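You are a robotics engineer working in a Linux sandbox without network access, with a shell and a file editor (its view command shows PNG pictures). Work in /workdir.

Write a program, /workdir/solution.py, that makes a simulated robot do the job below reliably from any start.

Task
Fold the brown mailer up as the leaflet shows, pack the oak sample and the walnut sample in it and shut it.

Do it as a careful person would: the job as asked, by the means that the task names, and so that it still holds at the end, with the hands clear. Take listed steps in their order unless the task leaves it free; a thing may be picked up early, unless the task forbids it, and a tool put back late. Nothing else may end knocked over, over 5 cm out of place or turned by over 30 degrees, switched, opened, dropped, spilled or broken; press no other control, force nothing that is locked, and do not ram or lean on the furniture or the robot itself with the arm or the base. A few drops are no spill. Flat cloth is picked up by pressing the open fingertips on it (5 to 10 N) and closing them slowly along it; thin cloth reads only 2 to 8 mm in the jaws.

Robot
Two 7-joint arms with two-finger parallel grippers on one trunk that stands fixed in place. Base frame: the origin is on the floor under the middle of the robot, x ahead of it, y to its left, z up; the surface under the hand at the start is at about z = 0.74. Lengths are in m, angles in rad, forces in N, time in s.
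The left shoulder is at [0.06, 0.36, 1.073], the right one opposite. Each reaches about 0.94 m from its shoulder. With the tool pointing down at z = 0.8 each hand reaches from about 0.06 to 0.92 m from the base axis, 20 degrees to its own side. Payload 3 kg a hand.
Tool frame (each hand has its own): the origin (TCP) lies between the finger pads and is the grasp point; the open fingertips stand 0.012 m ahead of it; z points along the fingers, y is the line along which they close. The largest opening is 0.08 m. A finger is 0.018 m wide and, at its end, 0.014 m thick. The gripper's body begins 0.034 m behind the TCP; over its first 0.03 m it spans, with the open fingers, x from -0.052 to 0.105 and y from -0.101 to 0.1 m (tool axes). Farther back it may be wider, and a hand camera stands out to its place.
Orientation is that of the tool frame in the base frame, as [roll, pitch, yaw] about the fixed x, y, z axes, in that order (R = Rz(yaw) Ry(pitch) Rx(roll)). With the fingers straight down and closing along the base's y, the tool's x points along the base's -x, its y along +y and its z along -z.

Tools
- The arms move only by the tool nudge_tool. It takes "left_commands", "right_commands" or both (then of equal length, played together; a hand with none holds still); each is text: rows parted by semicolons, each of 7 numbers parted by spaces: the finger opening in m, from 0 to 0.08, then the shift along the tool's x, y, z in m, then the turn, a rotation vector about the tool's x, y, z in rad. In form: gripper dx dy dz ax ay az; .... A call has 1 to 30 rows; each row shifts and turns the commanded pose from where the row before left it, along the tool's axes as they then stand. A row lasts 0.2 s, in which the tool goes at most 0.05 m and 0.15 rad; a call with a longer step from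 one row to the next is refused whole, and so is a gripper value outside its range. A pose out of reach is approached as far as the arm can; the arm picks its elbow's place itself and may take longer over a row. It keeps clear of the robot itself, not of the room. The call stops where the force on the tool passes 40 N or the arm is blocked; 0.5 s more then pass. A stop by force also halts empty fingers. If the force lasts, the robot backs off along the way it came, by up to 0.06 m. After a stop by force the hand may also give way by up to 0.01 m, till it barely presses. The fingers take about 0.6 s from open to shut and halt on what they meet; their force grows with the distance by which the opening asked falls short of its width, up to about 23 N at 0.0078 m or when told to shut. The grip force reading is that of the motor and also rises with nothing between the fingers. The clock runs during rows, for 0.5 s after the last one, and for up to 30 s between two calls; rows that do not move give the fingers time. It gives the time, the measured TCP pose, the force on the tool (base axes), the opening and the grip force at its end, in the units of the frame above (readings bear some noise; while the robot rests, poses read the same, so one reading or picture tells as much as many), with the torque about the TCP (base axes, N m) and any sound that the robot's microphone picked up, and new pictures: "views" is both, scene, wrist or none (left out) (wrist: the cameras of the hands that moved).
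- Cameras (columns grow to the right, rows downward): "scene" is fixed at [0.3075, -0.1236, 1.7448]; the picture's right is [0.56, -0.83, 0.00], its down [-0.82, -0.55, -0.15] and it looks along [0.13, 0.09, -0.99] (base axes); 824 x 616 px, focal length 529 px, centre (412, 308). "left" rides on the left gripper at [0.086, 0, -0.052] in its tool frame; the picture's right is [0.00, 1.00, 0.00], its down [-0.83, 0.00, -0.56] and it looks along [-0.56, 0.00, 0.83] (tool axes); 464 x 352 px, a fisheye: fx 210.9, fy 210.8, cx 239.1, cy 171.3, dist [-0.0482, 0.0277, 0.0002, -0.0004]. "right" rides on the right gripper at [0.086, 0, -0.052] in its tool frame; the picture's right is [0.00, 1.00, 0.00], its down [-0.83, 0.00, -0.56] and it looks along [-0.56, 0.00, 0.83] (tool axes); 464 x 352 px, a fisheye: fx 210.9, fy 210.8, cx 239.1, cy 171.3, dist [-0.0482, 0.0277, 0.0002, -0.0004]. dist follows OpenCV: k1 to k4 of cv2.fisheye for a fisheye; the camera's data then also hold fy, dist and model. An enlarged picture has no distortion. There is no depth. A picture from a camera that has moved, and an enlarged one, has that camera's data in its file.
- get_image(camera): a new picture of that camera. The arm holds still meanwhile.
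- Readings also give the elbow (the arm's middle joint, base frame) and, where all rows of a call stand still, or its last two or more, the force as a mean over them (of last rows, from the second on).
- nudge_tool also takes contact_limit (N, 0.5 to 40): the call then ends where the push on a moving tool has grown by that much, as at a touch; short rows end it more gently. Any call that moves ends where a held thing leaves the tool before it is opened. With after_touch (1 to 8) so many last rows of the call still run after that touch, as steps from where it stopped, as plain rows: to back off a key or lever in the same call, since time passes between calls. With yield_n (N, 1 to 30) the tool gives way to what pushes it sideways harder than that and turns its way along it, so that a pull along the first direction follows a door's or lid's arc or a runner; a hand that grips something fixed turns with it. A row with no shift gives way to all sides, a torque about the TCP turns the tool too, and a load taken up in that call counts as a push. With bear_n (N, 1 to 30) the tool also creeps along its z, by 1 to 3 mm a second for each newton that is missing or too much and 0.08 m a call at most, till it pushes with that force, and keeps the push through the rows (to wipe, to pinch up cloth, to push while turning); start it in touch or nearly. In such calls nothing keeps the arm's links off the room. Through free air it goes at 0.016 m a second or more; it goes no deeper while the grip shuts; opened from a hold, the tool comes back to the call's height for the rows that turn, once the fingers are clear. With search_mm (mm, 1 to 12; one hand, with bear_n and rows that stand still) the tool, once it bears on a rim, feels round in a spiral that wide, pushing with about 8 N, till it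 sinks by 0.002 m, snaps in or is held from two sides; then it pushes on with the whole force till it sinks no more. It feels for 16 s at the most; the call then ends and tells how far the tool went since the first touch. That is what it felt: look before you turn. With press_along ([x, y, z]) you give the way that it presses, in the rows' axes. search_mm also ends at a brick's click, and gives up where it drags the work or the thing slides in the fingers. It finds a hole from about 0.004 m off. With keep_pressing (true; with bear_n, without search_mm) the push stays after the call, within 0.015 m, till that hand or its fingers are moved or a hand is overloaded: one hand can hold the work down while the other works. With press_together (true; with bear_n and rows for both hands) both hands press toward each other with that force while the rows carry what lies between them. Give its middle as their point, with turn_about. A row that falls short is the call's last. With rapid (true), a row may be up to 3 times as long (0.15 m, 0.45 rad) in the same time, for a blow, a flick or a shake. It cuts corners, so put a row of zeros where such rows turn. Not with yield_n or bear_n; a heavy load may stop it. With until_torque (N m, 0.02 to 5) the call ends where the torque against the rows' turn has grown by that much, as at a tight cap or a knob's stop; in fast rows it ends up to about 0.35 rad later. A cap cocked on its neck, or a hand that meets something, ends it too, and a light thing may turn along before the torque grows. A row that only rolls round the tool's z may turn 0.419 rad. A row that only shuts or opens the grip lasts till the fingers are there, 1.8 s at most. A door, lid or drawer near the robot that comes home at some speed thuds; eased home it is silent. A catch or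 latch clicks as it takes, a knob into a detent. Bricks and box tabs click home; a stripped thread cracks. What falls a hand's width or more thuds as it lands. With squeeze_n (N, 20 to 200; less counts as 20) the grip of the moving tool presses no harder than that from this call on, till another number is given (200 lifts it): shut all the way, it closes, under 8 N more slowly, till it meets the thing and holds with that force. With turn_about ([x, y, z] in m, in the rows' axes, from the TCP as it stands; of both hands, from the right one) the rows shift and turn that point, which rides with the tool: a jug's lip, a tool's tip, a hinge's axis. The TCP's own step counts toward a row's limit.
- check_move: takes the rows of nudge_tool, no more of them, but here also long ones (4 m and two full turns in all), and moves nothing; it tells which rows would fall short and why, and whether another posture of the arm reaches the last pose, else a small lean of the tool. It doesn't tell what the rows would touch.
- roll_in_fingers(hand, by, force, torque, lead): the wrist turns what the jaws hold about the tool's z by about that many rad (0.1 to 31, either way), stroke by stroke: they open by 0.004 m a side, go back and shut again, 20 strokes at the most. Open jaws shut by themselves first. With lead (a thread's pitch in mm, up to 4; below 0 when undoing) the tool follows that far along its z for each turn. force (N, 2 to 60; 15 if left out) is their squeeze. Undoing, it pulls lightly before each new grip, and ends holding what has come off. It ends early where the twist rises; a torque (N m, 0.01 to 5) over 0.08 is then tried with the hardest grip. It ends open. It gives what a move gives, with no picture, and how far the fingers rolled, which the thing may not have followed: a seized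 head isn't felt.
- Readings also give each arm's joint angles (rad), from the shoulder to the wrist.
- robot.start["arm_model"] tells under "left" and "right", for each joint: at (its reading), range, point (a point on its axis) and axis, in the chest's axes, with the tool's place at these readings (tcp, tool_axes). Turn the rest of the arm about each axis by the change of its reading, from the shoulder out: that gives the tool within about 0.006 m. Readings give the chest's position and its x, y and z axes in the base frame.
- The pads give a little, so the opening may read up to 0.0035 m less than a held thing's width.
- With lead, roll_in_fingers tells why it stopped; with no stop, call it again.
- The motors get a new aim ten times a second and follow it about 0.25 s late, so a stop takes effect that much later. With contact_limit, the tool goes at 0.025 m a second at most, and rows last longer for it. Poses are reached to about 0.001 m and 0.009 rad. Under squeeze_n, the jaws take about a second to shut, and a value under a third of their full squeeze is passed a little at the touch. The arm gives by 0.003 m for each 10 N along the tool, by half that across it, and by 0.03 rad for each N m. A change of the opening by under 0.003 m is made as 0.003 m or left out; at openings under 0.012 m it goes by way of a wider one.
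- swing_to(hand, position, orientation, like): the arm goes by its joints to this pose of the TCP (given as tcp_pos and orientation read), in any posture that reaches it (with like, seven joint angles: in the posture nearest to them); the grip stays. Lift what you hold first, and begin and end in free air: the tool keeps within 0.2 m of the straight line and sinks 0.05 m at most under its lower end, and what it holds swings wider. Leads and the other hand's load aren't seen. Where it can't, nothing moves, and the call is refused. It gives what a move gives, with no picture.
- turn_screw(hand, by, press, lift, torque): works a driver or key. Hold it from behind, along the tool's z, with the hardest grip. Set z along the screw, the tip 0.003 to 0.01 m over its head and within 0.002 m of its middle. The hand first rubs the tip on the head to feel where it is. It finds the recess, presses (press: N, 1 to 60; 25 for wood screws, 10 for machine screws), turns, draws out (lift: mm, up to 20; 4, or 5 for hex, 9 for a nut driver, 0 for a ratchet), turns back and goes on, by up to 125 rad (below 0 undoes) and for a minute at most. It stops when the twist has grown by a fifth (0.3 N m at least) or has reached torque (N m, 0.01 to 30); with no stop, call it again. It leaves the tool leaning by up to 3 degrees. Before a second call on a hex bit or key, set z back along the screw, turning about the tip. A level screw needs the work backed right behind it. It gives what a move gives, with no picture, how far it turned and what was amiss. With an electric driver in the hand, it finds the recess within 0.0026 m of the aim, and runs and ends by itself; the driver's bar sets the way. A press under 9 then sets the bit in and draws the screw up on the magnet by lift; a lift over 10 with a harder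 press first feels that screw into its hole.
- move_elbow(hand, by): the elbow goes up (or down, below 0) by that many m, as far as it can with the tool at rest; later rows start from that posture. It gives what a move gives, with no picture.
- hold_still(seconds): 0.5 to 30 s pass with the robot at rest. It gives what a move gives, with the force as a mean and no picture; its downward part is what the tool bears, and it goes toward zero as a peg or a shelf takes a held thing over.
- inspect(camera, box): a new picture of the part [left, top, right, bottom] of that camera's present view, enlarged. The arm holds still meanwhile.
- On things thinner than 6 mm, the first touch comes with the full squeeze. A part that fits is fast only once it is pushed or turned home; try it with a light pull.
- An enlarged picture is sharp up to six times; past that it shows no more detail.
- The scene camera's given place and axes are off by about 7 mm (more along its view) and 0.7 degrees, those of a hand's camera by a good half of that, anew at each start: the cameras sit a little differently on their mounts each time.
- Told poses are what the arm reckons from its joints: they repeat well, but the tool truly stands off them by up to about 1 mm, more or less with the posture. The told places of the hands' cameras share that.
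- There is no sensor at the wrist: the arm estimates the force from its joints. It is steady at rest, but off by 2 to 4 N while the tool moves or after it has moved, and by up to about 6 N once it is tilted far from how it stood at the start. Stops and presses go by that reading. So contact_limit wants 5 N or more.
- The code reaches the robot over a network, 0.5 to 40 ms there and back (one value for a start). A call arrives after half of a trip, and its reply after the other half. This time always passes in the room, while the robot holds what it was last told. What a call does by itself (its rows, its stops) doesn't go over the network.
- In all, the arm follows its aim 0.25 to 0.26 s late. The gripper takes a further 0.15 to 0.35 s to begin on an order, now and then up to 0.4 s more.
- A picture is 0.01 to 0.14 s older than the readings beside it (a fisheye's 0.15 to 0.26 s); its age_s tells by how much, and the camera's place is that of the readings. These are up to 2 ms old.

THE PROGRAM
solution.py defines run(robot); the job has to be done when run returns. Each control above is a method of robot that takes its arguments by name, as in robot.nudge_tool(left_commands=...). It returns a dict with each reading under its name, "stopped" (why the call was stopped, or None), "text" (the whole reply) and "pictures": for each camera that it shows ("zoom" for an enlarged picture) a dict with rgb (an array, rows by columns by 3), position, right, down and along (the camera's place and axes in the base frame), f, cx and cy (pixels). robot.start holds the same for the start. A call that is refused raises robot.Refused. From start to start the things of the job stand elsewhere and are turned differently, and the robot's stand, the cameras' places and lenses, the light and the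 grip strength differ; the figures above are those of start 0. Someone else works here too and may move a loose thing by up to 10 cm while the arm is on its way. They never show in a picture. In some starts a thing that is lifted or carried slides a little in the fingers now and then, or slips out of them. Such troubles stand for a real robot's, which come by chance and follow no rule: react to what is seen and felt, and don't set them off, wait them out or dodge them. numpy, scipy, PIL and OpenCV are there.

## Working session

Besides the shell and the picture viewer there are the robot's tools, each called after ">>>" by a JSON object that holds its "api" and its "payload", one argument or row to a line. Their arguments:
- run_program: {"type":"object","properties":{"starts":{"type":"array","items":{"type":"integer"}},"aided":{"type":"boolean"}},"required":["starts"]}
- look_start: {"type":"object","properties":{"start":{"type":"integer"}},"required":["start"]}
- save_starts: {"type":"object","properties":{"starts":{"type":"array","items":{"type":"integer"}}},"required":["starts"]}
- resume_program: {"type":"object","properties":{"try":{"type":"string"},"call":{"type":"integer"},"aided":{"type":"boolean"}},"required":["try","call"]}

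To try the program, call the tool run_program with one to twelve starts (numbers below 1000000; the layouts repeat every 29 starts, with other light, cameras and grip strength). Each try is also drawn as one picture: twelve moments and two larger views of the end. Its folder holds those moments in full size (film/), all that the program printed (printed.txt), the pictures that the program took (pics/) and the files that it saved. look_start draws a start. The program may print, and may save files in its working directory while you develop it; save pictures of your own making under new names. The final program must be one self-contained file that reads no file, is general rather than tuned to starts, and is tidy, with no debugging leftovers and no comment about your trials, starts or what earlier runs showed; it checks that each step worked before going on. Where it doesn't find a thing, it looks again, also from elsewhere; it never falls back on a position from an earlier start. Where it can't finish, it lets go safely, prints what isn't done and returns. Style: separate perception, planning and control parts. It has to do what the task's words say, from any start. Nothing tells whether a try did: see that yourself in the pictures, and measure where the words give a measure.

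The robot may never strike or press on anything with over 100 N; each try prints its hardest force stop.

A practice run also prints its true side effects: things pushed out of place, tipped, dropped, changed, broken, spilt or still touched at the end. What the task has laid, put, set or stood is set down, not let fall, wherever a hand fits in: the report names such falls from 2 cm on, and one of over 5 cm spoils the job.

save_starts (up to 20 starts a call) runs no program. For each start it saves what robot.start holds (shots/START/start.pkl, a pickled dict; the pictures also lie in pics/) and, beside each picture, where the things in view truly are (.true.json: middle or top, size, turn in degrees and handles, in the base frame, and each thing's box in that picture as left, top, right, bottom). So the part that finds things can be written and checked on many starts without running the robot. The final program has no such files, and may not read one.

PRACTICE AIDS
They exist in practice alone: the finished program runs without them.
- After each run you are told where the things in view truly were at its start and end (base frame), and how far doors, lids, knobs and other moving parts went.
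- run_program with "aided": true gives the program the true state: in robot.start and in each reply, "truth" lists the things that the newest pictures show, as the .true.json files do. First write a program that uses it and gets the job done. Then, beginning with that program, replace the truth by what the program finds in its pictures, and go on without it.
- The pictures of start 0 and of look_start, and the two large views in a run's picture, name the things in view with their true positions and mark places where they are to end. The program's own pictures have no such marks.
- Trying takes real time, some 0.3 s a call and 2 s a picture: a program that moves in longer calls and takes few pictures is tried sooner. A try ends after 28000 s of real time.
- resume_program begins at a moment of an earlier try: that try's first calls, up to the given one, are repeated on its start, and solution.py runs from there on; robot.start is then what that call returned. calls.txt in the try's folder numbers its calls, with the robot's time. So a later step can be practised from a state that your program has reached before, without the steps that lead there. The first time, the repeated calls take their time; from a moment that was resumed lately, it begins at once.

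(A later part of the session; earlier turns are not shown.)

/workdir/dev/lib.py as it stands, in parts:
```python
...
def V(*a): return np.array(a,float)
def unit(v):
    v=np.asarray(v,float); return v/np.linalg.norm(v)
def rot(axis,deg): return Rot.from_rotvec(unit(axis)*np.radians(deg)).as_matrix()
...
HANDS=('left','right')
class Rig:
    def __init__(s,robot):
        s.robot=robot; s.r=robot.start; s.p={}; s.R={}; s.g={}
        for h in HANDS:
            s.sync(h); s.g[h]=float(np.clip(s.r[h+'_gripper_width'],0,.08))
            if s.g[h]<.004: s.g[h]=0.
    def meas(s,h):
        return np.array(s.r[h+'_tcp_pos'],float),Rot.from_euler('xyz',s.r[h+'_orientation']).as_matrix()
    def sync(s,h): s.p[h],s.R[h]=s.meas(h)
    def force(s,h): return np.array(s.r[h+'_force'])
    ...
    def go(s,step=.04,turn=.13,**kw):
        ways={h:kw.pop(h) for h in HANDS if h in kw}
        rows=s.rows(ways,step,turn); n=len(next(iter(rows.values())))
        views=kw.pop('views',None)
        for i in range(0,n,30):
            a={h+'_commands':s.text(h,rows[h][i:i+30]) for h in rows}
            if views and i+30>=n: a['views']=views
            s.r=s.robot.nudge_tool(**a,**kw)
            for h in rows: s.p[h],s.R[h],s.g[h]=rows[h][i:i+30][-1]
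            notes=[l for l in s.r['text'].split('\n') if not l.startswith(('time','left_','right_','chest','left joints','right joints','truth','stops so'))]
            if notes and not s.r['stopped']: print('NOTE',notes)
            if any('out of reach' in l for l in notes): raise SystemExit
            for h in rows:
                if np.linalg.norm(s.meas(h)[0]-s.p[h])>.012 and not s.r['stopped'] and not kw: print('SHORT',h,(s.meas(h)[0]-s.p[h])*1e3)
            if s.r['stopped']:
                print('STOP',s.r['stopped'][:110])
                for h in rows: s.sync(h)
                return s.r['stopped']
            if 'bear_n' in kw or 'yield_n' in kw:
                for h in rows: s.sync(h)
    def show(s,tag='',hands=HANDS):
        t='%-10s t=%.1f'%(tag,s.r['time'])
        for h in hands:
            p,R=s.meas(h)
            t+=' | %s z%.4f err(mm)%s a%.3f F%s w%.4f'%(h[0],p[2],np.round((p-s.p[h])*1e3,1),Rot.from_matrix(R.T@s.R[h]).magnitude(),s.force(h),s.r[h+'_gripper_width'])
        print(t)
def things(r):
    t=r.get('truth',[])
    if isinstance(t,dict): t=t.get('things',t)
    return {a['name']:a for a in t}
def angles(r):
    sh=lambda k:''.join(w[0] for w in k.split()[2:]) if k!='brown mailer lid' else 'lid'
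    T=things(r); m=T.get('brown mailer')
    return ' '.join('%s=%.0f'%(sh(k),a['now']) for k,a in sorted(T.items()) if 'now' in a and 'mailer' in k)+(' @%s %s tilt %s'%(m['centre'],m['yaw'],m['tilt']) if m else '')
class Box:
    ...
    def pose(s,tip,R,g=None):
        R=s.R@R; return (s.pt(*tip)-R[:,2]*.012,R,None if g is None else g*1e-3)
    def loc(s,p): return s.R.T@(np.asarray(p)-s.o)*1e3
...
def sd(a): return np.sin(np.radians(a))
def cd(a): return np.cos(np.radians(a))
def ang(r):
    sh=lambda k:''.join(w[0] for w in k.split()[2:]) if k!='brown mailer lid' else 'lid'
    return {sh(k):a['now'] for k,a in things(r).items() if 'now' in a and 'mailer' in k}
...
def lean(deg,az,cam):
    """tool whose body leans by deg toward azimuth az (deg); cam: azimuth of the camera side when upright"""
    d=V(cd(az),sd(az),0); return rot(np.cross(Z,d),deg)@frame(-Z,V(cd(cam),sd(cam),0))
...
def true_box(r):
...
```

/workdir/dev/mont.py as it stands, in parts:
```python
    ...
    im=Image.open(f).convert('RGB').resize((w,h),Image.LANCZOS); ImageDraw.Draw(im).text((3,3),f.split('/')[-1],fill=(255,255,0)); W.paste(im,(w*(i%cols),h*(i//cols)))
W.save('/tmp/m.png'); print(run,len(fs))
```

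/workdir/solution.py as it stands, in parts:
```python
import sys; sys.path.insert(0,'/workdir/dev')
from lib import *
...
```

```bash
cd /workdir; cat > dev/geo.py <<'E'
"""offline geometry in the blank frame, mm"""
from lib import *
from scipy.spatial import ConvexHull
def uniq(a):
    o=[]
    for v in a:
        v=v/np.linalg.norm(v)
        if not any(abs(v@w)>.999 for w in o): o.append(v)
    return np.array(o)
class Cv:
    def __init__(s,v,n=None,e=None,f=None):
        s.v=np.array(v,float)
        if n is None:
            h=ConvexHull(s.v); n=uniq(h.equations[:,:3]); e=[]; f=[]
            for i,nb in enumerate(h.neighbors):
                for j in nb:
                    if j>i and h.equations[i,:3]@h.equations[j,:3]<.999: e.append(np.cross(h.equations[i,:3],h.equations[j,:3]))
            e=uniq(e); seen=[]
            for q in h.equations:
                if any(np.allclose(q,w,atol=1e-6) for w in seen): continue
                seen.append(q); idx=np.where(abs(s.v@q[:3]+q[3])<1e-6)[0]; c=s.v[idx].mean(0); a=unit(s.v[idx[0]]-c); b=np.cross(q[:3],a)
                f.append(idx[np.argsort(np.arctan2((s.v[idx]-c)@b,(s.v[idx]-c)@a))])
        s.n,s.e,s.f=n,e,f; s.c=s.v.mean(0); s.r=np.linalg.norm(s.v-s.c,axis=1).max()
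    def at(s,R,t): return Cv(s.v@R.T+t,s.n@R.T,s.e@R.T,s.f)
def sep(a,b):
    d=np.linalg.norm(a.c-b.c)-a.r-b.r
    if d>40: return d
    x=np.cross(a.e[:,None],b.e[None]).reshape(-1,3); l=np.linalg.norm(x,axis=1); ax=np.r_[a.n,b.n,x[l>1e-3]/l[l>1e-3,None]]
    A=a.v@ax.T; B=b.v@ax.T
    return np.maximum(A.min(0)-B.max(0),B.min(0)-A.max(0)).max()
def box(x,y,z): return Cv([(a,b,c) for a in x for b in y for c in z])
def cyl(r,z,n=10): return Cv([(r*cd(a),r*sd(a),c) for a in np.arange(n)*360/n for c in z])
TIP={s:box((-9,9),(0,14*s),(-4,12)) for s in (1,-1)}
DIA={s:Cv([(x,y*s,z) for x in (-9,9) for y,z in ((0,-4),(14,-4),(10,-20),(24,-20))]) for s in (1,-1)}
ROOT={s:box((-10,10),(10*s,24*s),(-34,-20)) for s in (1,-1)}
BODY={'body':box((-21,21),(-101,101),(-100,-34)),'mid':box((-32,32),(-45,45),(-104,-75)),'cam':box((-15,15),(-22,22),(-14,14)).at(rot(Y,-34),V(90,0,-62)),
      'strut':Cv([(x,y,z) for y in (-12,12) for x,z in ((20,-98),(20,-82),(90,-62),(95,-80))]),'bbox':box((-52,-20),(-25,25),(-79,-41)),'l7':cyl(46,(-165,-104)),'l6':cyl(60,(-260,-165))}
def hand(tip,R,g=0):
    t=np.asarray(tip,float)-R[:,2]*12; o={k:c.at(R,t) for k,c in BODY.items()}
    for s,n in ((1,'+'),(-1,'-')):
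        for k,d in (('tip',TIP),('dia',DIA),('root',ROOT)): o[k+n]=d[s].at(R,t+R[:,1]*s*g/2)
    return o
def rect(u,v): return [(a,b) for a in u for b in v]
EAR=[(90.5,114.5),(116.3,112.7),(141.6,98.3),(141.6,63),(138,58.7),(90.5,58.5)]
WING=[(82.5,119),(89.7,120.7),(96,123),(106.8,130.6),(116,140),(133,165.4),(133,201.3),(82.6,220)]
TUCK=[(77,227.1),(77,257),(75.6,267),(71,274),(63.5,279),(55,281)]
PAN={'base':(None,None,None,rect((-93.3,93.3),(-56.5,56.5))),
 'fw':('base',(0,-56.5),-X,rect((-89.7,89.7),(-116.8,-56.5))),'bw':('base',(0,56.5),X,rect((-89.7,89.7),(117.5,56.5))),
 'lid':('bw',(0,117.5),X,rect((-82.4,82.4),(117.5,227.1))),'tf':('lid',(0,227.1),X,TUCK+[(-a,b) for a,b in TUCK])}
for n,s in (('r',1),('l',-1)):
    m=lambda P,t=1:[(a*s,b*t) for a,b in P]; ax=-Y*s
    PAN[n+'fe']=('fw',(89.8*s,0),ax,m(EAR,-1)); PAN[n+'be']=('bw',(89.8*s,0),ax,m(EAR)); PAN[n+'lw']=('lid',(82*s,0),ax,m(WING))
    PAN[n+'ow']=('base',(93.3*s,0),ax,m(rect((94,154.3),(-57.6,57.6)))); PAN[n+'wt']=(n+'ow',(154.3*s,0),ax,m(rect((154.3,161.1),(-53.5,53.5))))
    PAN[n+'iw']=(n+'wt',(161.1*s,0),ax,m([(161.1,53.2),(161.1,-53.2),(218.8,50.3),(218.8,-50.3)]))
    for t in (1,-1): PAN[n+'tab%d'%t]=(n+'iw',(161.1*s,0),ax,m([(218.8,17.5),(218.8,41),(222,20.5),(222,38)],t))
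SHAPE={k:Cv([(a,b,z) for a,b in p[3] for z in (0,3)]) for k,p in PAN.items()}
def frames(A):
    T={'base':(np.eye(3),np.zeros(3))}
    for k,(par,pv,ax,_) in PAN.items():
        if par is None: continue
        R0,t0=T[par]; R=rot(ax,A.get(k,0)); p=V(*pv,1.5); T[k]=(R0@R,R0@(p-R@p)+t0)
    return T
def panels(A): return {k:SHAPE[k].at(*T) for k,T in frames(A).items()}
def near(A,B,lim=8):
    o=[(sep(a,b),i,j) for i,a in A.items() for j,b in B.items()]
    return sorted((round(float(d),1),i,j) for d,i,j in o if d<lim)
def table(H,lim=6): return sorted((round(float(c.v[:,2].min()),1),k,'table') for k,c in H.items() if c.v[:,2].min()<lim)
def report(tag,A,*hs,lim=5):
    P=panels(A); H=[hand(*h) for h in hs]; f=lambda L:' '.join('%s/%s:%g'%(i,j,d) for d,i,j in L[:5])
    t='%s'%tag
    for i,h in enumerate(H): t+=' | h%d '%i+f(sorted(near(h,P,lim)+table(h,lim)))
    if len(H)==2: t+=' | hh '+f(near(H[0],H[1],25)[:3])
    print(t)
def draw(A,hs,views=((90,0),(0,0),(-50,35)),size=420,scale=1.,c=(0,20,90)):
    objs=[(c_,(120,170,210)) for c_ in panels(A).values()]
    for h,col in zip(hs,((200,200,255),(255,210,190))): objs+=[(c_,col) for c_ in hand(*h).values()]
    out=[]
    for az,el in views:
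        d=-V(cd(az-90)*cd(el),sd(az-90)*cd(el),sd(el)); r=unit(np.cross(d,Z)); dn=np.cross(d,r); im=np.full((size,size,3),255,np.uint8); zb=np.full((size,size),1e9)
        yy,xx=np.mgrid[:size,:size]
        for o,col in objs:
            q=(o.v-c)@np.c_[r,dn,d]; q[:,:2]=q[:,:2]*scale+size/2
            for f in o.f:
                p=q[f]; n=np.cross(p[1]-p[0],p[2]-p[0])
                if abs(n[2])<1e-6: continue
                m=np.zeros((size,size),np.uint8); cv2.fillConvexPoly(m,np.round(p[:,:2]).astype(np.int32),1); cv2.polylines(m,[np.round(p[:,:2]).astype(np.int32)],True,2)
                i=np.nonzero(m); z=np.clip(p[0,2]-(n[0]*(i[1]-p[0,0])+n[1]*(i[0]-p[0,1]))/n[2],p[:,2].min(),p[:,2].max()); ok=z<zb[i]+.3; j=(i[0][ok],i[1][ok])
                zb[j]=z[ok]; im[j]=np.where((m[j]==2)[:,None],40,np.array(col)*(.6+.4*abs(unit(n)[2])))
        if el==0: y=int(size/2+c[2]*scale); im[y]=(0,160,0)
        out.append(im)
    return np.hstack(out)
E
cat > /tmp/t.py <<'E'
import sys; sys.path.insert(0,'/workdir/dev')
from geo import *
H=-56.5;L=60.3
hold=(V(-30,22,9),lean(42,90,-90),0)
ims=[]
for a,lam,r in ((20,15,58),(60,15,58),(90,15,55),(120,25,45),(150,25,40),(170,25,40)):
    R=lean(lam,-90,-90); d=V(0,-sd(lam),cd(lam)); n=V(0,cd(lam),sd(lam))
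    e=V(40,H-r*cd(a)-1.5*sd(a),1.5+r*sd(a)-1.5*cd(a))
    w=(e-9*n-(8*d if a<80 else 0),R,0)
    report(a,{'fw':a},hold,w)
    if a in (20,150): ims.append(draw({'fw':a},[hold,w]))
cv2.imwrite('/tmp/m.png',np.vstack(ims))
E
python /tmp/t.py
```

```text
20 | h0 tip+/base:-0 tip-/base:-0 tip+/table:3 tip-/table:3 | h1 tip+/fw:-1.9 tip-/fw:-1.9 dia+/fw:4.2 dia-/fw:4.2 | hh 
60 | h0 tip+/base:-0 tip-/base:-0 tip+/table:3 tip-/table:3 | h1 tip+/fw:-0.6 tip-/fw:-0.6 | hh 
90 | h0 tip+/base:-0 tip-/base:-0 tip+/table:3 tip-/table:3 | h1 tip+/fw:0 tip-/fw:0 | hh cam/bbox:23
120 | h0 tip+/base:-0 tip-/base:-0 tip+/table:3 tip-/table:3 | h1 tip+/fw:0 tip-/fw:0 | hh cam/bbox:23
150 | h0 tip+/base:-0 tip-/base:-0 tip+/table:3 tip-/table:3 | h1 tip+/fw:-0 tip-/fw:-0 | hh cam/bbox:23
170 | h0 tip+/base:-0 tip-/base:-0 tip+/table:3 tip-/table:3 | h1 tip+/fw:-4.7 tip-/fw:-4.7 tip+/base:-0.7 tip-/base:-0.7 tip+/table:2.3 | hh cam/bbox:23
```

View /tmp/m.png

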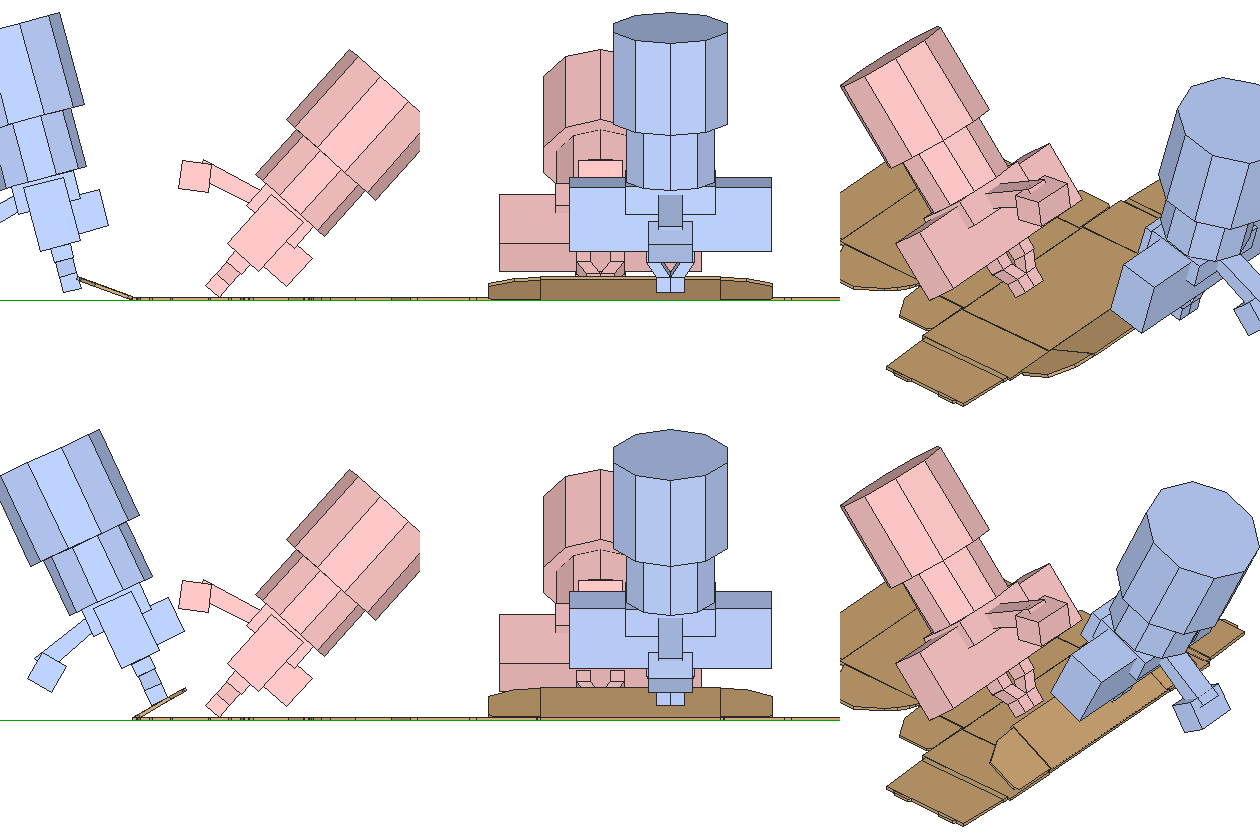

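```bash
cd /workdir; cat > solution.py <<'E'
import sys; sys.path.insert(0,'/workdir/dev')
from lib import *
def run(robot):
    g=Rig(robot); B=true_box(robot.start)
    RL=lean(42,90,-90)
    def st(t,h='right'):
        a=ang(g.r); m=things(g.r)['brown mailer']
        print(t,(B.loc(g.meas(h)[0])+B.R.T@g.meas(h)[1][:,2]*12).round(0)[1:],(B.R.T@g.force(h))[1:].round(1),'fw',a.get('fw'),B.loc(m['centre']).round(0)[1],m['tilt'],g.force('left')[2])
    R=lean(0,0,180)
    def pad(v,z): return B.pose(V(40,v-14,z),R,0)
    g.go(left=[B.pose((-20,60,120),lean(30,90,180),0),B.pose((-20,22,100),RL,0),B.pose((-20,22,16),RL)],right=[pad(-124,150),pad(-124,100),pad(-124,10)])
    g.go(left=[B.pose((-20,22,1),RL)],right=[pad(-124,.5)],step=.002,views='both'); g.show()
    B=true_box(g.r)
    E=-116.8; H=-56.5;L=H-E
    g.go(right=[pad(E+3,.5),pad(E+3,8),pad(E+3,3.5),pad(E-3,3.5),pad(E-3,.5)],step=.002)
    k=4
    g.go(right=[pad(H-(L-k)*cd(a),.5+(L-k)*sd(a)) for a in (0,5,10,15,20,25,36,45,52)],step=.003); st('52')
    g.go(right=[pad(-140,45)],step=.005); st('rel')
    a0=ang(g.r)['fw']
    def arc(a,k):
        lam=np.interp(a,(90,120),(15,25)); r=np.interp(a,(75,90,120),(L-k,54,45))
        R=lean(lam,-90,-90); d=V(0,-sd(lam),cd(lam)); n=V(0,cd(lam),sd(lam))
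        e=V(40,H-r*cd(a)-1.5*sd(a),1.5+r*sd(a)-1.5*cd(a))
        return B.pose(e-9*n-np.interp(a,(75,90),(9,0))*d,R,0)
    p=arc(a0,-12)
    g.go(right=[(p[0]+V(0,0,.04),p[1]),p])
    for a1 in (90,120,140,160):
        g.go(right=[arc(a,3) for a in np.arange(a0,a1+1,5)],step=.004,views='scene' if a1>100 else None); st('to %d'%a1)
        g.go(right=[arc(a,0) for a in np.arange(a1,a1*.5-10,-5)]+[arc(a1*.5-15,-8)],step=.005); st('  back')
        a0=ang(g.r)['fw']-8
    robot.hold_still(seconds=20); g.go(right=[None],views='both'); st('end')
E
```

```text
(no output)
```

>>> {"api": "run_program", "payload": {
  "starts": [7],
  "aided": true
}}

```text
start 7: the program ran to its end; ended at 86 s after 20 calls; force stops 6, the hardest at 44 N; side effects: mailer is still touched; picture: runs/024_start7/film.png
truly, at the start (base frame, m): brown mailer middle [0.451, 0.134, 0.741], turned -9.0 degrees; oak sample middle [0.402, -0.104, 0.748], turned 33.0 degrees; brown mailer inside top [0.452, 0.138, 0.743], turned -9.0 degrees; walnut sample middle [0.722, -0.066, 0.748], turned 156.0 degrees; end bracket middle [0.525, -0.288, 0.757], turned 5.0 degrees; brown mailer lid middle [0.477, 0.305, 0.741], turned to -0.0 degrees (shut 90.0, open 0.0); brown mailer back wall middle [0.464, 0.22, 0.741], turned to -0.0 degrees (shut 90.0, open 0.0); brown mailer right lid wing middle [0.58, 0.29, 0.741], turned to 0.0 degrees (shut 90.0, open 0.0); brown mailer tuck flap middle [0.489, 0.386, 0.741], turned to -0.0 degrees (shut 90.0, open 0.0); chain link middle [0.413, -0.375, 0.757], turned 0.0 degrees; brown mailer left lid wing middle [0.374, 0.321, 0.741], turned to 0.0 degrees (shut 90.0, open 0.0); brown mailer right back ear middle [0.578,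 0.202, 0.741], turned to 0.0 degrees (shut 90.0, open 0.0); brown mailer left back ear middle [0.35, 0.236, 0.741], turned to 0.0 degrees (shut 90.0, open 0.0); brown mailer right outer wall middle [0.574, 0.116, 0.741], turned to -0.0 degrees (shut 90.0, open 0.0); brown mailer right front ear middle [0.552, 0.032, 0.741], turned to -0.0 degrees (shut 90.0, open 0.0); brown mailer left outer wall middle [0.329, 0.153, 0.741], turned to -0.0 degrees (shut 90.0, open 0.0)
truly, at the end (base frame, m): brown mailer middle [0.459, 0.155, 0.741], turned -7.0 degrees; oak sample middle [0.402, -0.104, 0.748], turned 33.0 degrees; brown mailer inside top [0.46, 0.159, 0.743], turned -7.0 degrees; walnut sample middle [0.722, -0.066, 0.748], turned 156.0 degrees; brown mailer front wall middle [0.449, 0.069, 0.742], turned to 0.0 degrees (shut 90.0, open 0.0); brown mailer back wall middle [0.47, 0.242, 0.741], turned to -0.0 degrees (shut 90.0, open 0.0); brown mailer left outer wall middle [0.336, 0.17, 0.742], turned to 0.0 degrees (shut 90.0, open 0.0); brown mailer right front ear middle [0.563, 0.056, 0.742], turned to 0.0 degrees (shut 90.0, open 0.0); brown mailer left back ear middle [0.356, 0.254, 0.742], turned to 0.0 degrees (shut 90.0, open 0.0); brown mailer left front ear middle [0.335, 0.084, 0.742], turned to 0.0 degrees (shut 90.0, open 0.0); brown mailer left wall top middle [0.303, 0.174, 0.742], turned to -0.0 degrees (shut 90.0, open 0.0); brown mailer right outer wall middle [0.582, 0.14, 0.741], turned to -0.0 degrees (shut 90.0, open 0.0); brown mailer right back ear middle [0.584, 0.226, 0.742], turned to 0.0 degrees (shut 90.0, open 0.0); brown mailer lid middle [0.48, 0.326, 0.741], turned to 0.0 degrees (shut 90.0, open 0.0); brown mailer left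 inner wall middle [0.27, 0.178, 0.741], turned to -0.0 degrees (shut 90.0, open 0.0); brown mailer left lid wing middle [0.376, 0.339, 0.742], turned to 0.0 degrees (shut 90.0, open 0.0)
truly, parts that move: brown mailer lid turns from 90 (shut) to 0 (open) degrees: -0 at the start, -0 to -0 on the way, 0 at the end; brown mailer back wall turns from 90 (shut) to 0 (open) degrees: -0 at the start, -0 to -0 on the way, -0 at the end; brown mailer right lid wing turns from 90 (shut) to 0 (open) degrees: 0 at the start, 0 to 0 on the way, 0 at the end; brown mailer tuck flap turns from 90 (shut) to 0 (open) degrees: -0 at the start, -0 to -0 on the way, -0 at the end; brown mailer left lid wing turns from 90 (shut) to 0 (open) degrees: 0 at the start, 0 to 0 on the way, 0 at the end; brown mailer right back ear turns from 90 (shut) to 0 (open) degrees: 0 at the start, 0 to 0 on the way, 0 at the end; brown mailer left back ear turns from 90 (shut) to 0 (open) degrees: 0 at the start, 0 to 0 on the way, 0 at the end; brown mailer right outer wall turns from 90 (shut) to 0 (open) degrees: -0 at the start, -0 to -0 on the way, -0 at the end
           t=7.3 | l z0.7580 err(mm)[-0.2 -0.1  7.8] a0.006 F[-8.1  0.6 24.3] w0.0000 | r z0.7535 err(mm)[-1.1  0.1  0.7] a0.004 F[-0.1  1.7  3.5] w0.0000
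STOP stopped in row 10 (left hand): the force on the tool passed its limit at 40 N (the readings are from after the
52 [-128.   13.] [2.1 2.1] fw 0.9 3.0 0 -0.5
rel [-154.   44.] [2.4 0.2] fw 0.9 2.0 0 1.3
STOP stopped in row 14 (right hand): the force on the tool passed its limit at 40 N (the readings are from after th
STOP stopped in row 1 (right hand): the force on the tool passed its limit at 40 N (the readings are from after the
to 90 [-136.    2.] [-0.7  4.1] fw 0.9 2.0 0 -0.6
  back [-123.   23.] [1.9 2.2] fw 0.9 2.0 0 -1.4
STOP stopped in row 8 (right hand): the force on the tool passed its limit at 40 N (the readings are from after the
to 120 [-122.    2.] [2.2 3.3] fw 0.9 2.0 0 -1.2
  back [-113.   38.] [2.6 2.2] fw 0.8 3.0 0 -1.3
STOP stopped in row 15 (right hand): the force on the tool passed its limit at 44 N (the readings are from after th
to 140 [-117.    2.] [1.5 3.7] fw -0.0 3.0 0 -1.7
  back [-103.   45.] [5.3 2. ] fw 0.0 6.0 0 -1.3
STOP stopped in row 17 (right hand): the force on the tool passed its limit at 44 N (the readings are from after th
to 160 [-113.    2.] [2.  2.5] fw -0.0 6.0 0 -0.3
  back [-93.  51.] [0.8 1.4] fw 0.0 22.0 0 -0.2
end [-93.  51.] [0.6 1.3] fw 0.0 22.0 0 0.0
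```

```bash
cd /workdir; python - <<'E'
s=open('dev/lib.py').read()
s=s.replace("""                for h in rows: s.sync(h)
                return s.r['stopped']""","""                for h in HANDS: s.sync(h)
                if s.strict and 'contact_limit' not in kw: s.show('at stop'); print(angles(s.r)); raise SystemExit
                return s.r['stopped']""").replace("s.robot=robot; s.r","s.strict=True; s.robot=robot; s.r")
open('dev/lib.py','w').write(s)
s=open('solution.py').read()
s=s.replace("(-20,22,1)","(-20,15,4.2)").replace("(-20,22,","(-20,15,")
open('solution.py','w').write(s)
E
```

```text
(no output)
```

>>> {"api": "run_program", "payload": {
  "starts": [7],
  "aided": true
}}

```text
start 7: the program ran to its end; ended at 22 s after 6 calls; force stops 1, the hardest at 40 N; side effects: mailer is still touched; picture: runs/025_start7/film.png
truly, at the start (base frame, m): brown mailer middle [0.451, 0.134, 0.741], turned -9.0 degrees; oak sample middle [0.402, -0.104, 0.748], turned 33.0 degrees; brown mailer inside top [0.452, 0.138, 0.743], turned -9.0 degrees; walnut sample middle [0.722, -0.066, 0.748], turned 156.0 degrees; end bracket middle [0.525, -0.288, 0.757], turned 5.0 degrees; brown mailer lid middle [0.477, 0.305, 0.741], turned to -0.0 degrees (shut 90.0, open 0.0); brown mailer back wall middle [0.464, 0.22, 0.741], turned to -0.0 degrees (shut 90.0, open 0.0); brown mailer right lid wing middle [0.58, 0.29, 0.741], turned to 0.0 degrees (shut 90.0, open 0.0); brown mailer tuck flap middle [0.489, 0.386, 0.741], turned to -0.0 degrees (shut 90.0, open 0.0); chain link middle [0.413, -0.375, 0.757], turned 0.0 degrees; brown mailer left lid wing middle [0.374, 0.321, 0.741], turned to 0.0 degrees (shut 90.0, open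 0.0); brown mailer right back ear middle [0.578, 0.202, 0.741], turned to 0.0 degrees (shut 90.0, open 0.0); brown mailer left back ear middle [0.35, 0.236, 0.741], turned to 0.0 degrees (shut 90.0, open 0.0); brown mailer right outer wall middle [0.574, 0.116, 0.741], turned to -0.0 degrees (shut 90.0, open 0.0); brown mailer right front ear middle [0.552, 0.032, 0.741], turned to -0.0 degrees (shut 90.0, open 0.0); brown mailer left outer wall middle [0.329, 0.153, 0.741], turned to -0.0 degrees (shut 90.0, open 0.0)
truly, at the end (base frame, m): brown mailer middle [0.453, 0.136, 0.741], turned -8.0 degrees; oak sample middle [0.402, -0.104, 0.748], turned 33.0 degrees; brown mailer inside top [0.454, 0.14, 0.743], turned -8.0 degrees; walnut sample middle [0.722, -0.066, 0.748], turned 156.0 degrees; brown mailer front wall middle [0.442, 0.05, 0.744], turned to 4.6 degrees (shut 90.0, open 0.0); brown mailer back wall middle [0.465, 0.222, 0.741], turned to -0.0 degrees (shut 90.0, open 0.0); brown mailer right front ear middle [0.556, 0.036, 0.744], turned to 0.0 degrees (shut 90.0, open 0.0); brown mailer left outer wall middle [0.33, 0.152, 0.742], turned to 0.1 degrees (shut 90.0, open 0.0); brown mailer left back ear middle [0.351, 0.236, 0.741], turned to 0.0 degrees (shut 90.0, open 0.0); brown mailer left wall top middle [0.297, 0.156, 0.742], turned to -0.0 degrees (shut 90.0, open 0.0); brown mailer left front ear middle [0.328, 0.066, 0.744], turned to 0.0 degrees (shut 90.0, open 0.0); brown mailer right outer wall middle [0.576, 0.119, 0.742], turned to 0.1 degrees (shut 90.0, open 0.0); brown mailer right back ear middle [0.578, 0.205, 0.742], turned to 0.0 degrees (shut 90.0, open 0.0); brown mailer lid middle [0.476, 0.307, 0.741], turned to 0.0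 degrees (shut 90.0, open 0.0); brown mailer left lid wing middle [0.373, 0.321, 0.742], turned to 0.0 degrees (shut 90.0, open 0.0); brown mailer left inner wall middle [0.264, 0.161, 0.742], turned to -0.0 degrees (shut 90.0, open 0.0)
truly, parts that move: brown mailer lid turns from 90 (shut) to 0 (open) degrees: -0 at the start, -0 to -0 on the way, 0 at the end; brown mailer back wall turns from 90 (shut) to 0 (open) degrees: -0 at the start, -0 to -0 on the way, -0 at the end; brown mailer right lid wing turns from 90 (shut) to 0 (open) degrees: 0 at the start, 0 to 0 on the way, 0 at the end; brown mailer tuck flap turns from 90 (shut) to 0 (open) degrees: -0 at the start, -0 to -0 on the way, -0 at the end; brown mailer left lid wing turns from 90 (shut) to 0 (open) degrees: 0 at the start, 0 to 0 on the way, 0 at the end; brown mailer right back ear turns from 90 (shut) to 0 (open) degrees: 0 at the start, 0 to 0 on the way, 0 at the end; brown mailer left back ear turns from 90 (shut) to 0 (open) degrees: 0 at the start, 0 to 0 on the way, 0 at the end; brown mailer right outer wall turns from 90 (shut) to 0 (open) degrees: -0 at the start, -0 to 0.1 on the way, 0.1 at the end
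           t=6.9 | l z0.7581 err(mm)[-0.1 -0.1  4.7] a0.005 F[-3.2  1.1 13.5] w0.0000 | r z0.7537 err(mm)[-0.3  0.2  0.9] a0.002 F[0.2 1.9 2.8] w0.0000
52 [-105.   46.] [ 1.7 -0.1] fw 4.6 2.0 0 15.5
rel [-154.   46.] [1.1 0.6] fw 4.6 2.0 0 15.2
STOP stopped in row 14 (right hand): the force on the tool passed its limit at 40 N (the readings are from after th
at stop    t=22.2 | l z0.7582 err(mm)[0. 0. 0.] a0.000 F[-0.8 -0.6  0.8] w0.0000 | r z0.7541 err(mm)[0. 0. 0.] a0.000 F[-0.6  3.7  2.1] w0.0102
bw=-0 fw=5 lbe=0 lfe=0 liw=-0 llw=0 low=0 lwt=-0 lid=0 rbe=0 rfe=0 row=0 @[0.453, 0.136, 0.741] -8.0 tilt 0
```

```bash
cd /workdir; python - <<'E'
s=open('solution.py').read()
old=s[s.index("    g.go(right=[pad(E+3,.5),pad"):s.index("    g.go(right=[pad(-140,45)]")]
new='''    def ea(a,k,dz): return pad(H-(L-k)*cd(a),dz+(L-k)*sd(a))
    g.go(right=[pad(E-3,-.8),pad(E+5,-.8)],step=.002); st('touch')
    g.go(right=[ea(a,5,0) for a in (5,10,15,20,25,30)],step=.003); st('30')
    g.go(right=[ea(a,4,0) for a in (25,20,15,10)]+[pad(E-5,10),pad(E-5,0),pad(E-3,0)],step=.003); st('rel')
    a0=ang(g.r)['fw']
    g.go(right=[ea(a,5,-L*sd(a0)) for a in (a0,10,15,20,25,36,45,55)],step=.003); st('55')
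'''
s=s.replace(old,new)
open('solution.py','w').write(s)
E
```

```text
(no output)
```

>>> {"api": "run_program", "payload": {
  "starts": [7],
  "aided": true
}}

```text
start 7: the program ran to its end; ended at 100 s after 22 calls; force stops 0; side effects: mailer is still touched; picture: runs/026_start7/film.png
truly, at the start (base frame, m): brown mailer middle [0.451, 0.134, 0.741], turned -9.0 degrees; oak sample middle [0.402, -0.104, 0.748], turned 33.0 degrees; brown mailer inside top [0.452, 0.138, 0.743], turned -9.0 degrees; walnut sample middle [0.722, -0.066, 0.748], turned 156.0 degrees; end bracket middle [0.525, -0.288, 0.757], turned 5.0 degrees; brown mailer lid middle [0.477, 0.305, 0.741], turned to -0.0 degrees (shut 90.0, open 0.0); brown mailer back wall middle [0.464, 0.22, 0.741], turned to -0.0 degrees (shut 90.0, open 0.0); brown mailer right lid wing middle [0.58, 0.29, 0.741], turned to 0.0 degrees (shut 90.0, open 0.0); brown mailer tuck flap middle [0.489, 0.386, 0.741], turned to -0.0 degrees (shut 90.0, open 0.0); chain link middle [0.413, -0.375, 0.757], turned 0.0 degrees; brown mailer left lid wing middle [0.374, 0.321, 0.741], turned to 0.0 degrees (shut 90.0, open 0.0); brown mailer right back ear middle [0.578, 0.202, 0.741], turned to 0.0 degrees (shut 90.0, open 0.0); brown mailer left back ear middle [0.35, 0.236, 0.741], turned to 0.0 degrees (shut 90.0, open 0.0); brown mailer right outer wall middle [0.574, 0.116, 0.741], turned to -0.0 degrees (shut 90.0, open 0.0); brown mailer right front ear middle [0.552, 0.032, 0.741], turned to -0.0 degrees (shut 90.0, open 0.0); brown mailer left outer wall middle [0.329, 0.153, 0.741], turned to -0.0 degrees (shut 90.0, open 0.0)
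truly, at the end (base frame, m): brown mailer middle [0.453, 0.138, 0.741], turned -7.0 degrees; oak sample middle [0.402, -0.104, 0.748], turned 33.0 degrees; brown mailer inside top [0.454, 0.142, 0.743], turned -7.0 degrees; walnut sample middle [0.722, -0.066, 0.748], turned 156.0 degrees; brown mailer front wall middle [0.445, 0.075, 0.771], turned to 76.8 degrees (shut 90.0, open 0.0); brown mailer back wall middle [0.464, 0.224, 0.741], turned to 0.0 degrees (shut 90.0, open 0.0); brown mailer right front ear middle [0.559, 0.058, 0.769], turned to -8.4 degrees (shut 90.0, open 0.0); brown mailer left outer wall middle [0.33, 0.153, 0.742], turned to 0.0 degrees (shut 90.0, open 0.0); brown mailer left back ear middle [0.35, 0.237, 0.742], turned to 0.0 degrees (shut 90.0, open 0.0); brown mailer left front ear middle [0.331, 0.086, 0.769], turned to -8.4 degrees (shut 90.0, open 0.0); brown mailer left wall top middle [0.297, 0.157, 0.742], turned to -0.0 degrees (shut 90.0, open 0.0); brown mailer right outer wall middle [0.576, 0.123, 0.742], turned to 0.0 degrees (shut 90.0, open 0.0); brown mailer right back ear middle [0.578, 0.209, 0.742], turned to 0.0 degrees (shut 90.0, open 0.0); brown mailer lid middle [0.475, 0.309, 0.741], turned to -0.0 degrees (shut 90.0, open 0.0); brown mailer right wall top middle [0.61, 0.118, 0.742], turned to -0.0 degrees (shut 90.0, open 0.0); brown mailer left inner wall middle [0.264, 0.161, 0.741], turned to -0.0 degrees (shut 90.0, open 0.0)
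truly, parts that move: brown mailer lid turns from 90 (shut) to 0 (open) degrees: -0 at the start, -0 to -0 on the way, -0 at the end; brown mailer back wall turns from 90 (shut) to 0 (open) degrees: -0 at the start, -0 to -0 on the way, 0 at the end; brown mailer right lid wing turns from 90 (shut) to 0 (open) degrees: 0 at the start, 0 to 0 on the way, 0 at the end; brown mailer tuck flap turns from 90 (shut) to 0 (open) degrees: -0 at the start, -0 to -0 on the way, -0 at the end; brown mailer left lid wing turns from 90 (shut) to 0 (open) degrees: 0 at the start, 0 to 0 on the way, 0 at the end; brown mailer right back ear turns from 90 (shut) to 0 (open) degrees: 0 at the start, 0 to 0 on the way, 0 at the end; brown mailer left back ear turns from 90 (shut) to 0 (open) degrees: 0 at the start, 0 to 0 on the way, 0 at the end; brown mailer right outer wall turns from 90 (shut) to 0 (open) degrees: -0 at the start, -0 to -0 on the way, 0 at the end
           t=6.9 | l z0.7581 err(mm)[-0.1 -0.1  4.7] a0.005 F[-3.2  1.1 13.5] w0.0000 | r z0.7537 err(mm)[-0.3  0.2  0.9] a0.002 F[0.2 1.9 2.8] w0.0000
touch [-128.    0.] [-4.5  0.6] fw -0.0 3.0 0 13.5
30 [-122.   28.] [-5.7 -0.5] fw 26.5 3.0 0 13.0
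rel [-134.    1.] [1.7 1.1] fw 9.5 3.0 0 12.6
55 [-105.   36.] [-5.2  1.1] fw 48.6 5.0 0 13.4
rel [-155.   46.] [3.6 3. ] fw 20.4 4.0 0 12.8
to 90 [-67.  56.] [-2.   1.7] fw 85.0 4.0 0 13.5
  back [-123.   24.] [1.9 1.5] fw 41.7 4.0 0 13.8
to 120 [-45.  41.] [-1.1  5.3] fw 111.5 4.0 0 13.3
  back [-112.   40.] [5.  2.3] fw 56.5 4.0 0 13.8
to 140 [-32.  33.] [0.1 7.4] fw 130.2 4.0 0 13.6
  back [-103.   48.] [3.4 1.8] fw 66.5 4.0 0 13.4
to 160 [-24.  25.] [-6.2 15.7] fw 144.2 4.0 0 13.1
  back [-93.  55.] [1.3 3.6] fw 76.8 4.0 0 13.5
end [-92.  55.] [1.2 3.7] fw 76.8 4.0 0 13.4
```

```bash
cd /workdir; cat runs/026_start7/calls.txt | tr '\n' ';'; cat > solution.py <<'E'
import sys; sys.path.insert(0,'/workdir/dev')
from lib import *
def run(robot):
    g=Rig(robot); B=true_box(robot.start)
    def st(t,h='right'):
        a=ang(g.r); m=things(g.r)['brown mailer']
        print(t,(B.loc(g.meas(h)[0])+B.R.T@g.meas(h)[1][:,2]*12).round(0)[1:],(B.R.T@g.force(h))[1:].round(1),'fw',a.get('fw'),a.get('rfe'),a.get('row'),B.loc(m['centre']).round(0)[1],m['tilt'],g.force('left')[2])
    g.go(left=[(g.p['left']-Z*.004,)],step=.002); st('0')
    E=-116.8; H=-56.5;L=H-E
    def arc(a,k=3):
        lam=np.interp(a,(90,120),(15,25)); r=np.interp(a,(75,90,120),(L-k,54,45))
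        R=lean(lam,-90,-90); d=V(0,-sd(lam),cd(lam)); n=V(0,cd(lam),sd(lam))
        e=V(40,H-r*cd(a)-1.5*sd(a),1.5+r*sd(a)-1.5*cd(a))
        return B.pose(e-9*n-np.interp(a,(75,90),(9,0))*d,R,0)
    for a1,w in ((120,0),(120,0),(120,30),(135,0),(150,0),(165,0),(175,0)):
        g.go(right=[arc(a) for a in np.arange(55,a1+1,5)],step=.005); st('to %d'%a1)
        if w: g.r=robot.hold_still(seconds=w); st('held')
        g.go(right=[arc(a,0) for a in np.arange(a1,50,-5)]+[arc(45,-8)],step=.006); st('  back')
E
```

```text
1 5.2 s nudge_tool;2 6.9 s nudge_tool;3 8.8 s nudge_tool;4 11.8 s nudge_tool;5 15.7 s nudge_tool;6 20.4 s nudge_tool;7 23.1 s nudge_tool;8 26.6 s nudge_tool;9 33.1 s nudge_tool;10 34.0 s nudge_tool;11 39.0 s nudge_tool;12 45.5 s nudge_tool;13 47.4 s nudge_tool;14 52.4 s nudge_tool;15 58.9 s nudge_tool;16 60.4 s nudge_tool;17 65.4 s nudge_tool;18 71.9 s nudge_tool;19 73.4 s nudge_tool;20 78.4 s nudge_tool;21 98.9 s hold_still;22 99.6 s nudge_tool;
```

>>> {"api": "resume_program", "payload": {
  "try": "026_start7",
  "call": 13,
  "aided": true
}}

```text
start 7: the program ran to its end; ended at 155 s after 18 calls; force stops 0; side effects: mailer is still touched; picture: runs/027_start7/film.png
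truly, at the start (base frame, m): brown mailer middle [0.451, 0.134, 0.741], turned -9.0 degrees; oak sample middle [0.402, -0.104, 0.748], turned 33.0 degrees; brown mailer inside top [0.452, 0.138, 0.743], turned -9.0 degrees; walnut sample middle [0.722, -0.066, 0.748], turned 156.0 degrees; end bracket middle [0.525, -0.288, 0.757], turned 5.0 degrees; brown mailer lid middle [0.477, 0.305, 0.741], turned to -0.0 degrees (shut 90.0, open 0.0); brown mailer back wall middle [0.464, 0.22, 0.741], turned to -0.0 degrees (shut 90.0, open 0.0); brown mailer right lid wing middle [0.58, 0.29, 0.741], turned to 0.0 degrees (shut 90.0, open 0.0); brown mailer tuck flap middle [0.489, 0.386, 0.741], turned to -0.0 degrees (shut 90.0, open 0.0); chain link middle [0.413, -0.375, 0.757], turned 0.0 degrees; brown mailer left lid wing middle [0.374, 0.321, 0.741], turned to 0.0 degrees (shut 90.0, open 0.0); brown mailer right back ear middle [0.578, 0.202, 0.741], turned to 0.0 degrees (shut 90.0, open 0.0); brown mailer left back ear middle [0.35, 0.236, 0.741], turned to 0.0 degrees (shut 90.0, open 0.0); brown mailer right outer wall middle [0.574, 0.116, 0.741], turned to -0.0 degrees (shut 90.0, open 0.0); brown mailer right front ear middle [0.552, 0.032, 0.741], turned to -0.0 degrees (shut 90.0, open 0.0); brown mailer left outer wall middle [0.329, 0.153, 0.741], turned to -0.0 degrees (shut 90.0, open 0.0)
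truly, at the end (base frame, m): brown mailer middle [0.454, 0.138, 0.741], turned -7.0 degrees; oak sample middle [0.402, -0.104, 0.748], turned 33.0 degrees; brown mailer inside top [0.454, 0.142, 0.743], turned -7.0 degrees; walnut sample middle [0.722, -0.066, 0.748], turned 156.0 degrees; brown mailer back wall middle [0.464, 0.224, 0.741], turned to 0.0 degrees (shut 90.0, open 0.0); brown mailer front wall middle [0.447, 0.082, 0.772], turned to 90.9 degrees (shut 90.0, open 0.0); brown mailer right front ear middle [0.556, 0.055, 0.771], turned to -33.3 degrees (shut 90.0, open 0.0); brown mailer left outer wall middle [0.331, 0.153, 0.742], turned to 0.0 degrees (shut 90.0, open 0.0); brown mailer left back ear middle [0.35, 0.237, 0.742], turned to 0.0 degrees (shut 90.0, open 0.0); brown mailer left front ear middle [0.336, 0.081, 0.771], turned to -34.8 degrees (shut 90.0, open 0.0); brown mailer left wall top middle [0.297, 0.157, 0.742], turned to -0.0 degrees (shut 90.0, open 0.0); brown mailer right outer wall middle [0.577, 0.123, 0.742], turned to 0.0 degrees (shut 90.0, open 0.0); brown mailer right back ear middle [0.578, 0.209, 0.742], turned to 0.0 degrees (shut 90.0, open 0.0); brown mailer lid middle [0.475, 0.309, 0.741], turned to -0.0 degrees (shut 90.0, open 0.0); brown mailer right wall top middle [0.611, 0.119, 0.742], turned to -0.0 degrees (shut 90.0, open 0.0); brown mailer left inner wall middle [0.264, 0.161, 0.742], turned to -0.0 degrees (shut 90.0, open 0.0)
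truly, parts that move: brown mailer lid turns from 90 (shut) to 0 (open) degrees: -0 at the start, -0 to -0 on the way, -0 at the end; brown mailer back wall turns from 90 (shut) to 0 (open) degrees: -0 at the start, -0 to -0 on the way, 0 at the end; brown mailer right lid wing turns from 90 (shut) to 0 (open) degrees: 0 at the start, 0 to 0 on the way, 0 at the end; brown mailer tuck flap turns from 90 (shut) to 0 (open) degrees: -0 at the start, -0 to -0 on the way, -0 at the end; brown mailer left lid wing turns from 90 (shut) to 0 (open) degrees: 0 at the start, 0 to 0 on the way, 0 at the end; brown mailer right back ear turns from 90 (shut) to 0 (open) degrees: 0 at the start, 0 to 0 on the way, 0 at the end; brown mailer left back ear turns from 90 (shut) to 0 (open) degrees: 0 at the start, 0 to 0 on the way, 0 at the end; brown mailer right outer wall turns from 90 (shut) to 0 (open) degrees: -0 at the start, -0 to -0 on the way, 0 at the end
0 [-50.  41.] [-0.5  5. ] fw 111.5 0.0 0.0 -0.0 0 26.1
to 120 [-42.  39.] [1.6 6.1] fw 120.8 0.0 0.0 -0.0 0 26.0
  back [-111.   38.] [2.7 2.1] fw 63.1 0.0 0.0 -0.0 0 24.9
to 120 [-42.  38.] [-2.7  6.4] fw 121.8 0.0 0.0 -0.0 0 25.9
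  back [-111.   38.] [1.9 1.1] fw 65.6 0.0 0.0 -0.0 0 26.2
to 120 [-43.  39.] [-1.9  5.6] fw 120.6 0.0 0.0 -0.0 0 26.6
held [-43.  39.] [-2.   5.5] fw 120.7 0.0 0.0 0.0 0 25.6
  back [-112.   38.] [1.9 0.5] fw 70.8 0.0 0.0 0.0 0 26.0
to 135 [-33.  32.] [-1.8  7.5] fw 134.8 -0.7 0.0 0.0 0 25.7
  back [-112.   38.] [0.5 1.7] fw 74.3 -0.9 0.0 0.0 0 25.7
to 150 [-28.  26.] [-10.4  13.9] fw 144.1 -18.3 0.0 0.0 0 25.6
  back [-111.   38.] [3.6 1.5] fw 79.4 -7.5 0.0 0.0 0 25.5
to 165 [-23.  18.] [-7.6 18.2] fw 156.4 -61.2 0.0 0.0 0 24.9
  back [-111.   38.] [2.3 0.8] fw 86.5 -30.0 0.0 0.0 0 25.8
SHORT right [-0.2309 -2.7087 13.1116]
to 175 [-23.  16.] [-13.1  33.7] fw 159.1 -65.7 0.0 0.0 0 23.8
  back [-112.   38.] [4.3 1.4] fw 90.9 -33.3 0.0 0.0 0 25.5
```

```bash
cd /workdir; python - <<'E'
s=open('solution.py').read()
s=s.replace("((120,0),(120,0),(120,30),(135,0),(150,0),(165,0),(175,0))","((135,0),(135,1),(135,1),(135,2),(135,4),(135,8))")
s=s.replace("        if w: g.r=robot.hold_still(seconds=w); st('held')","        for i in range(w): g.r=robot.hold_still(seconds=30)")
s+="    for i in range(4): g.r=robot.hold_still(seconds=30)\n    st('rest')\n"
s=s.replace("Z*.004","Z*.001")
open('solution.py','w').write(s)
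E
```

```text
(no output)
```

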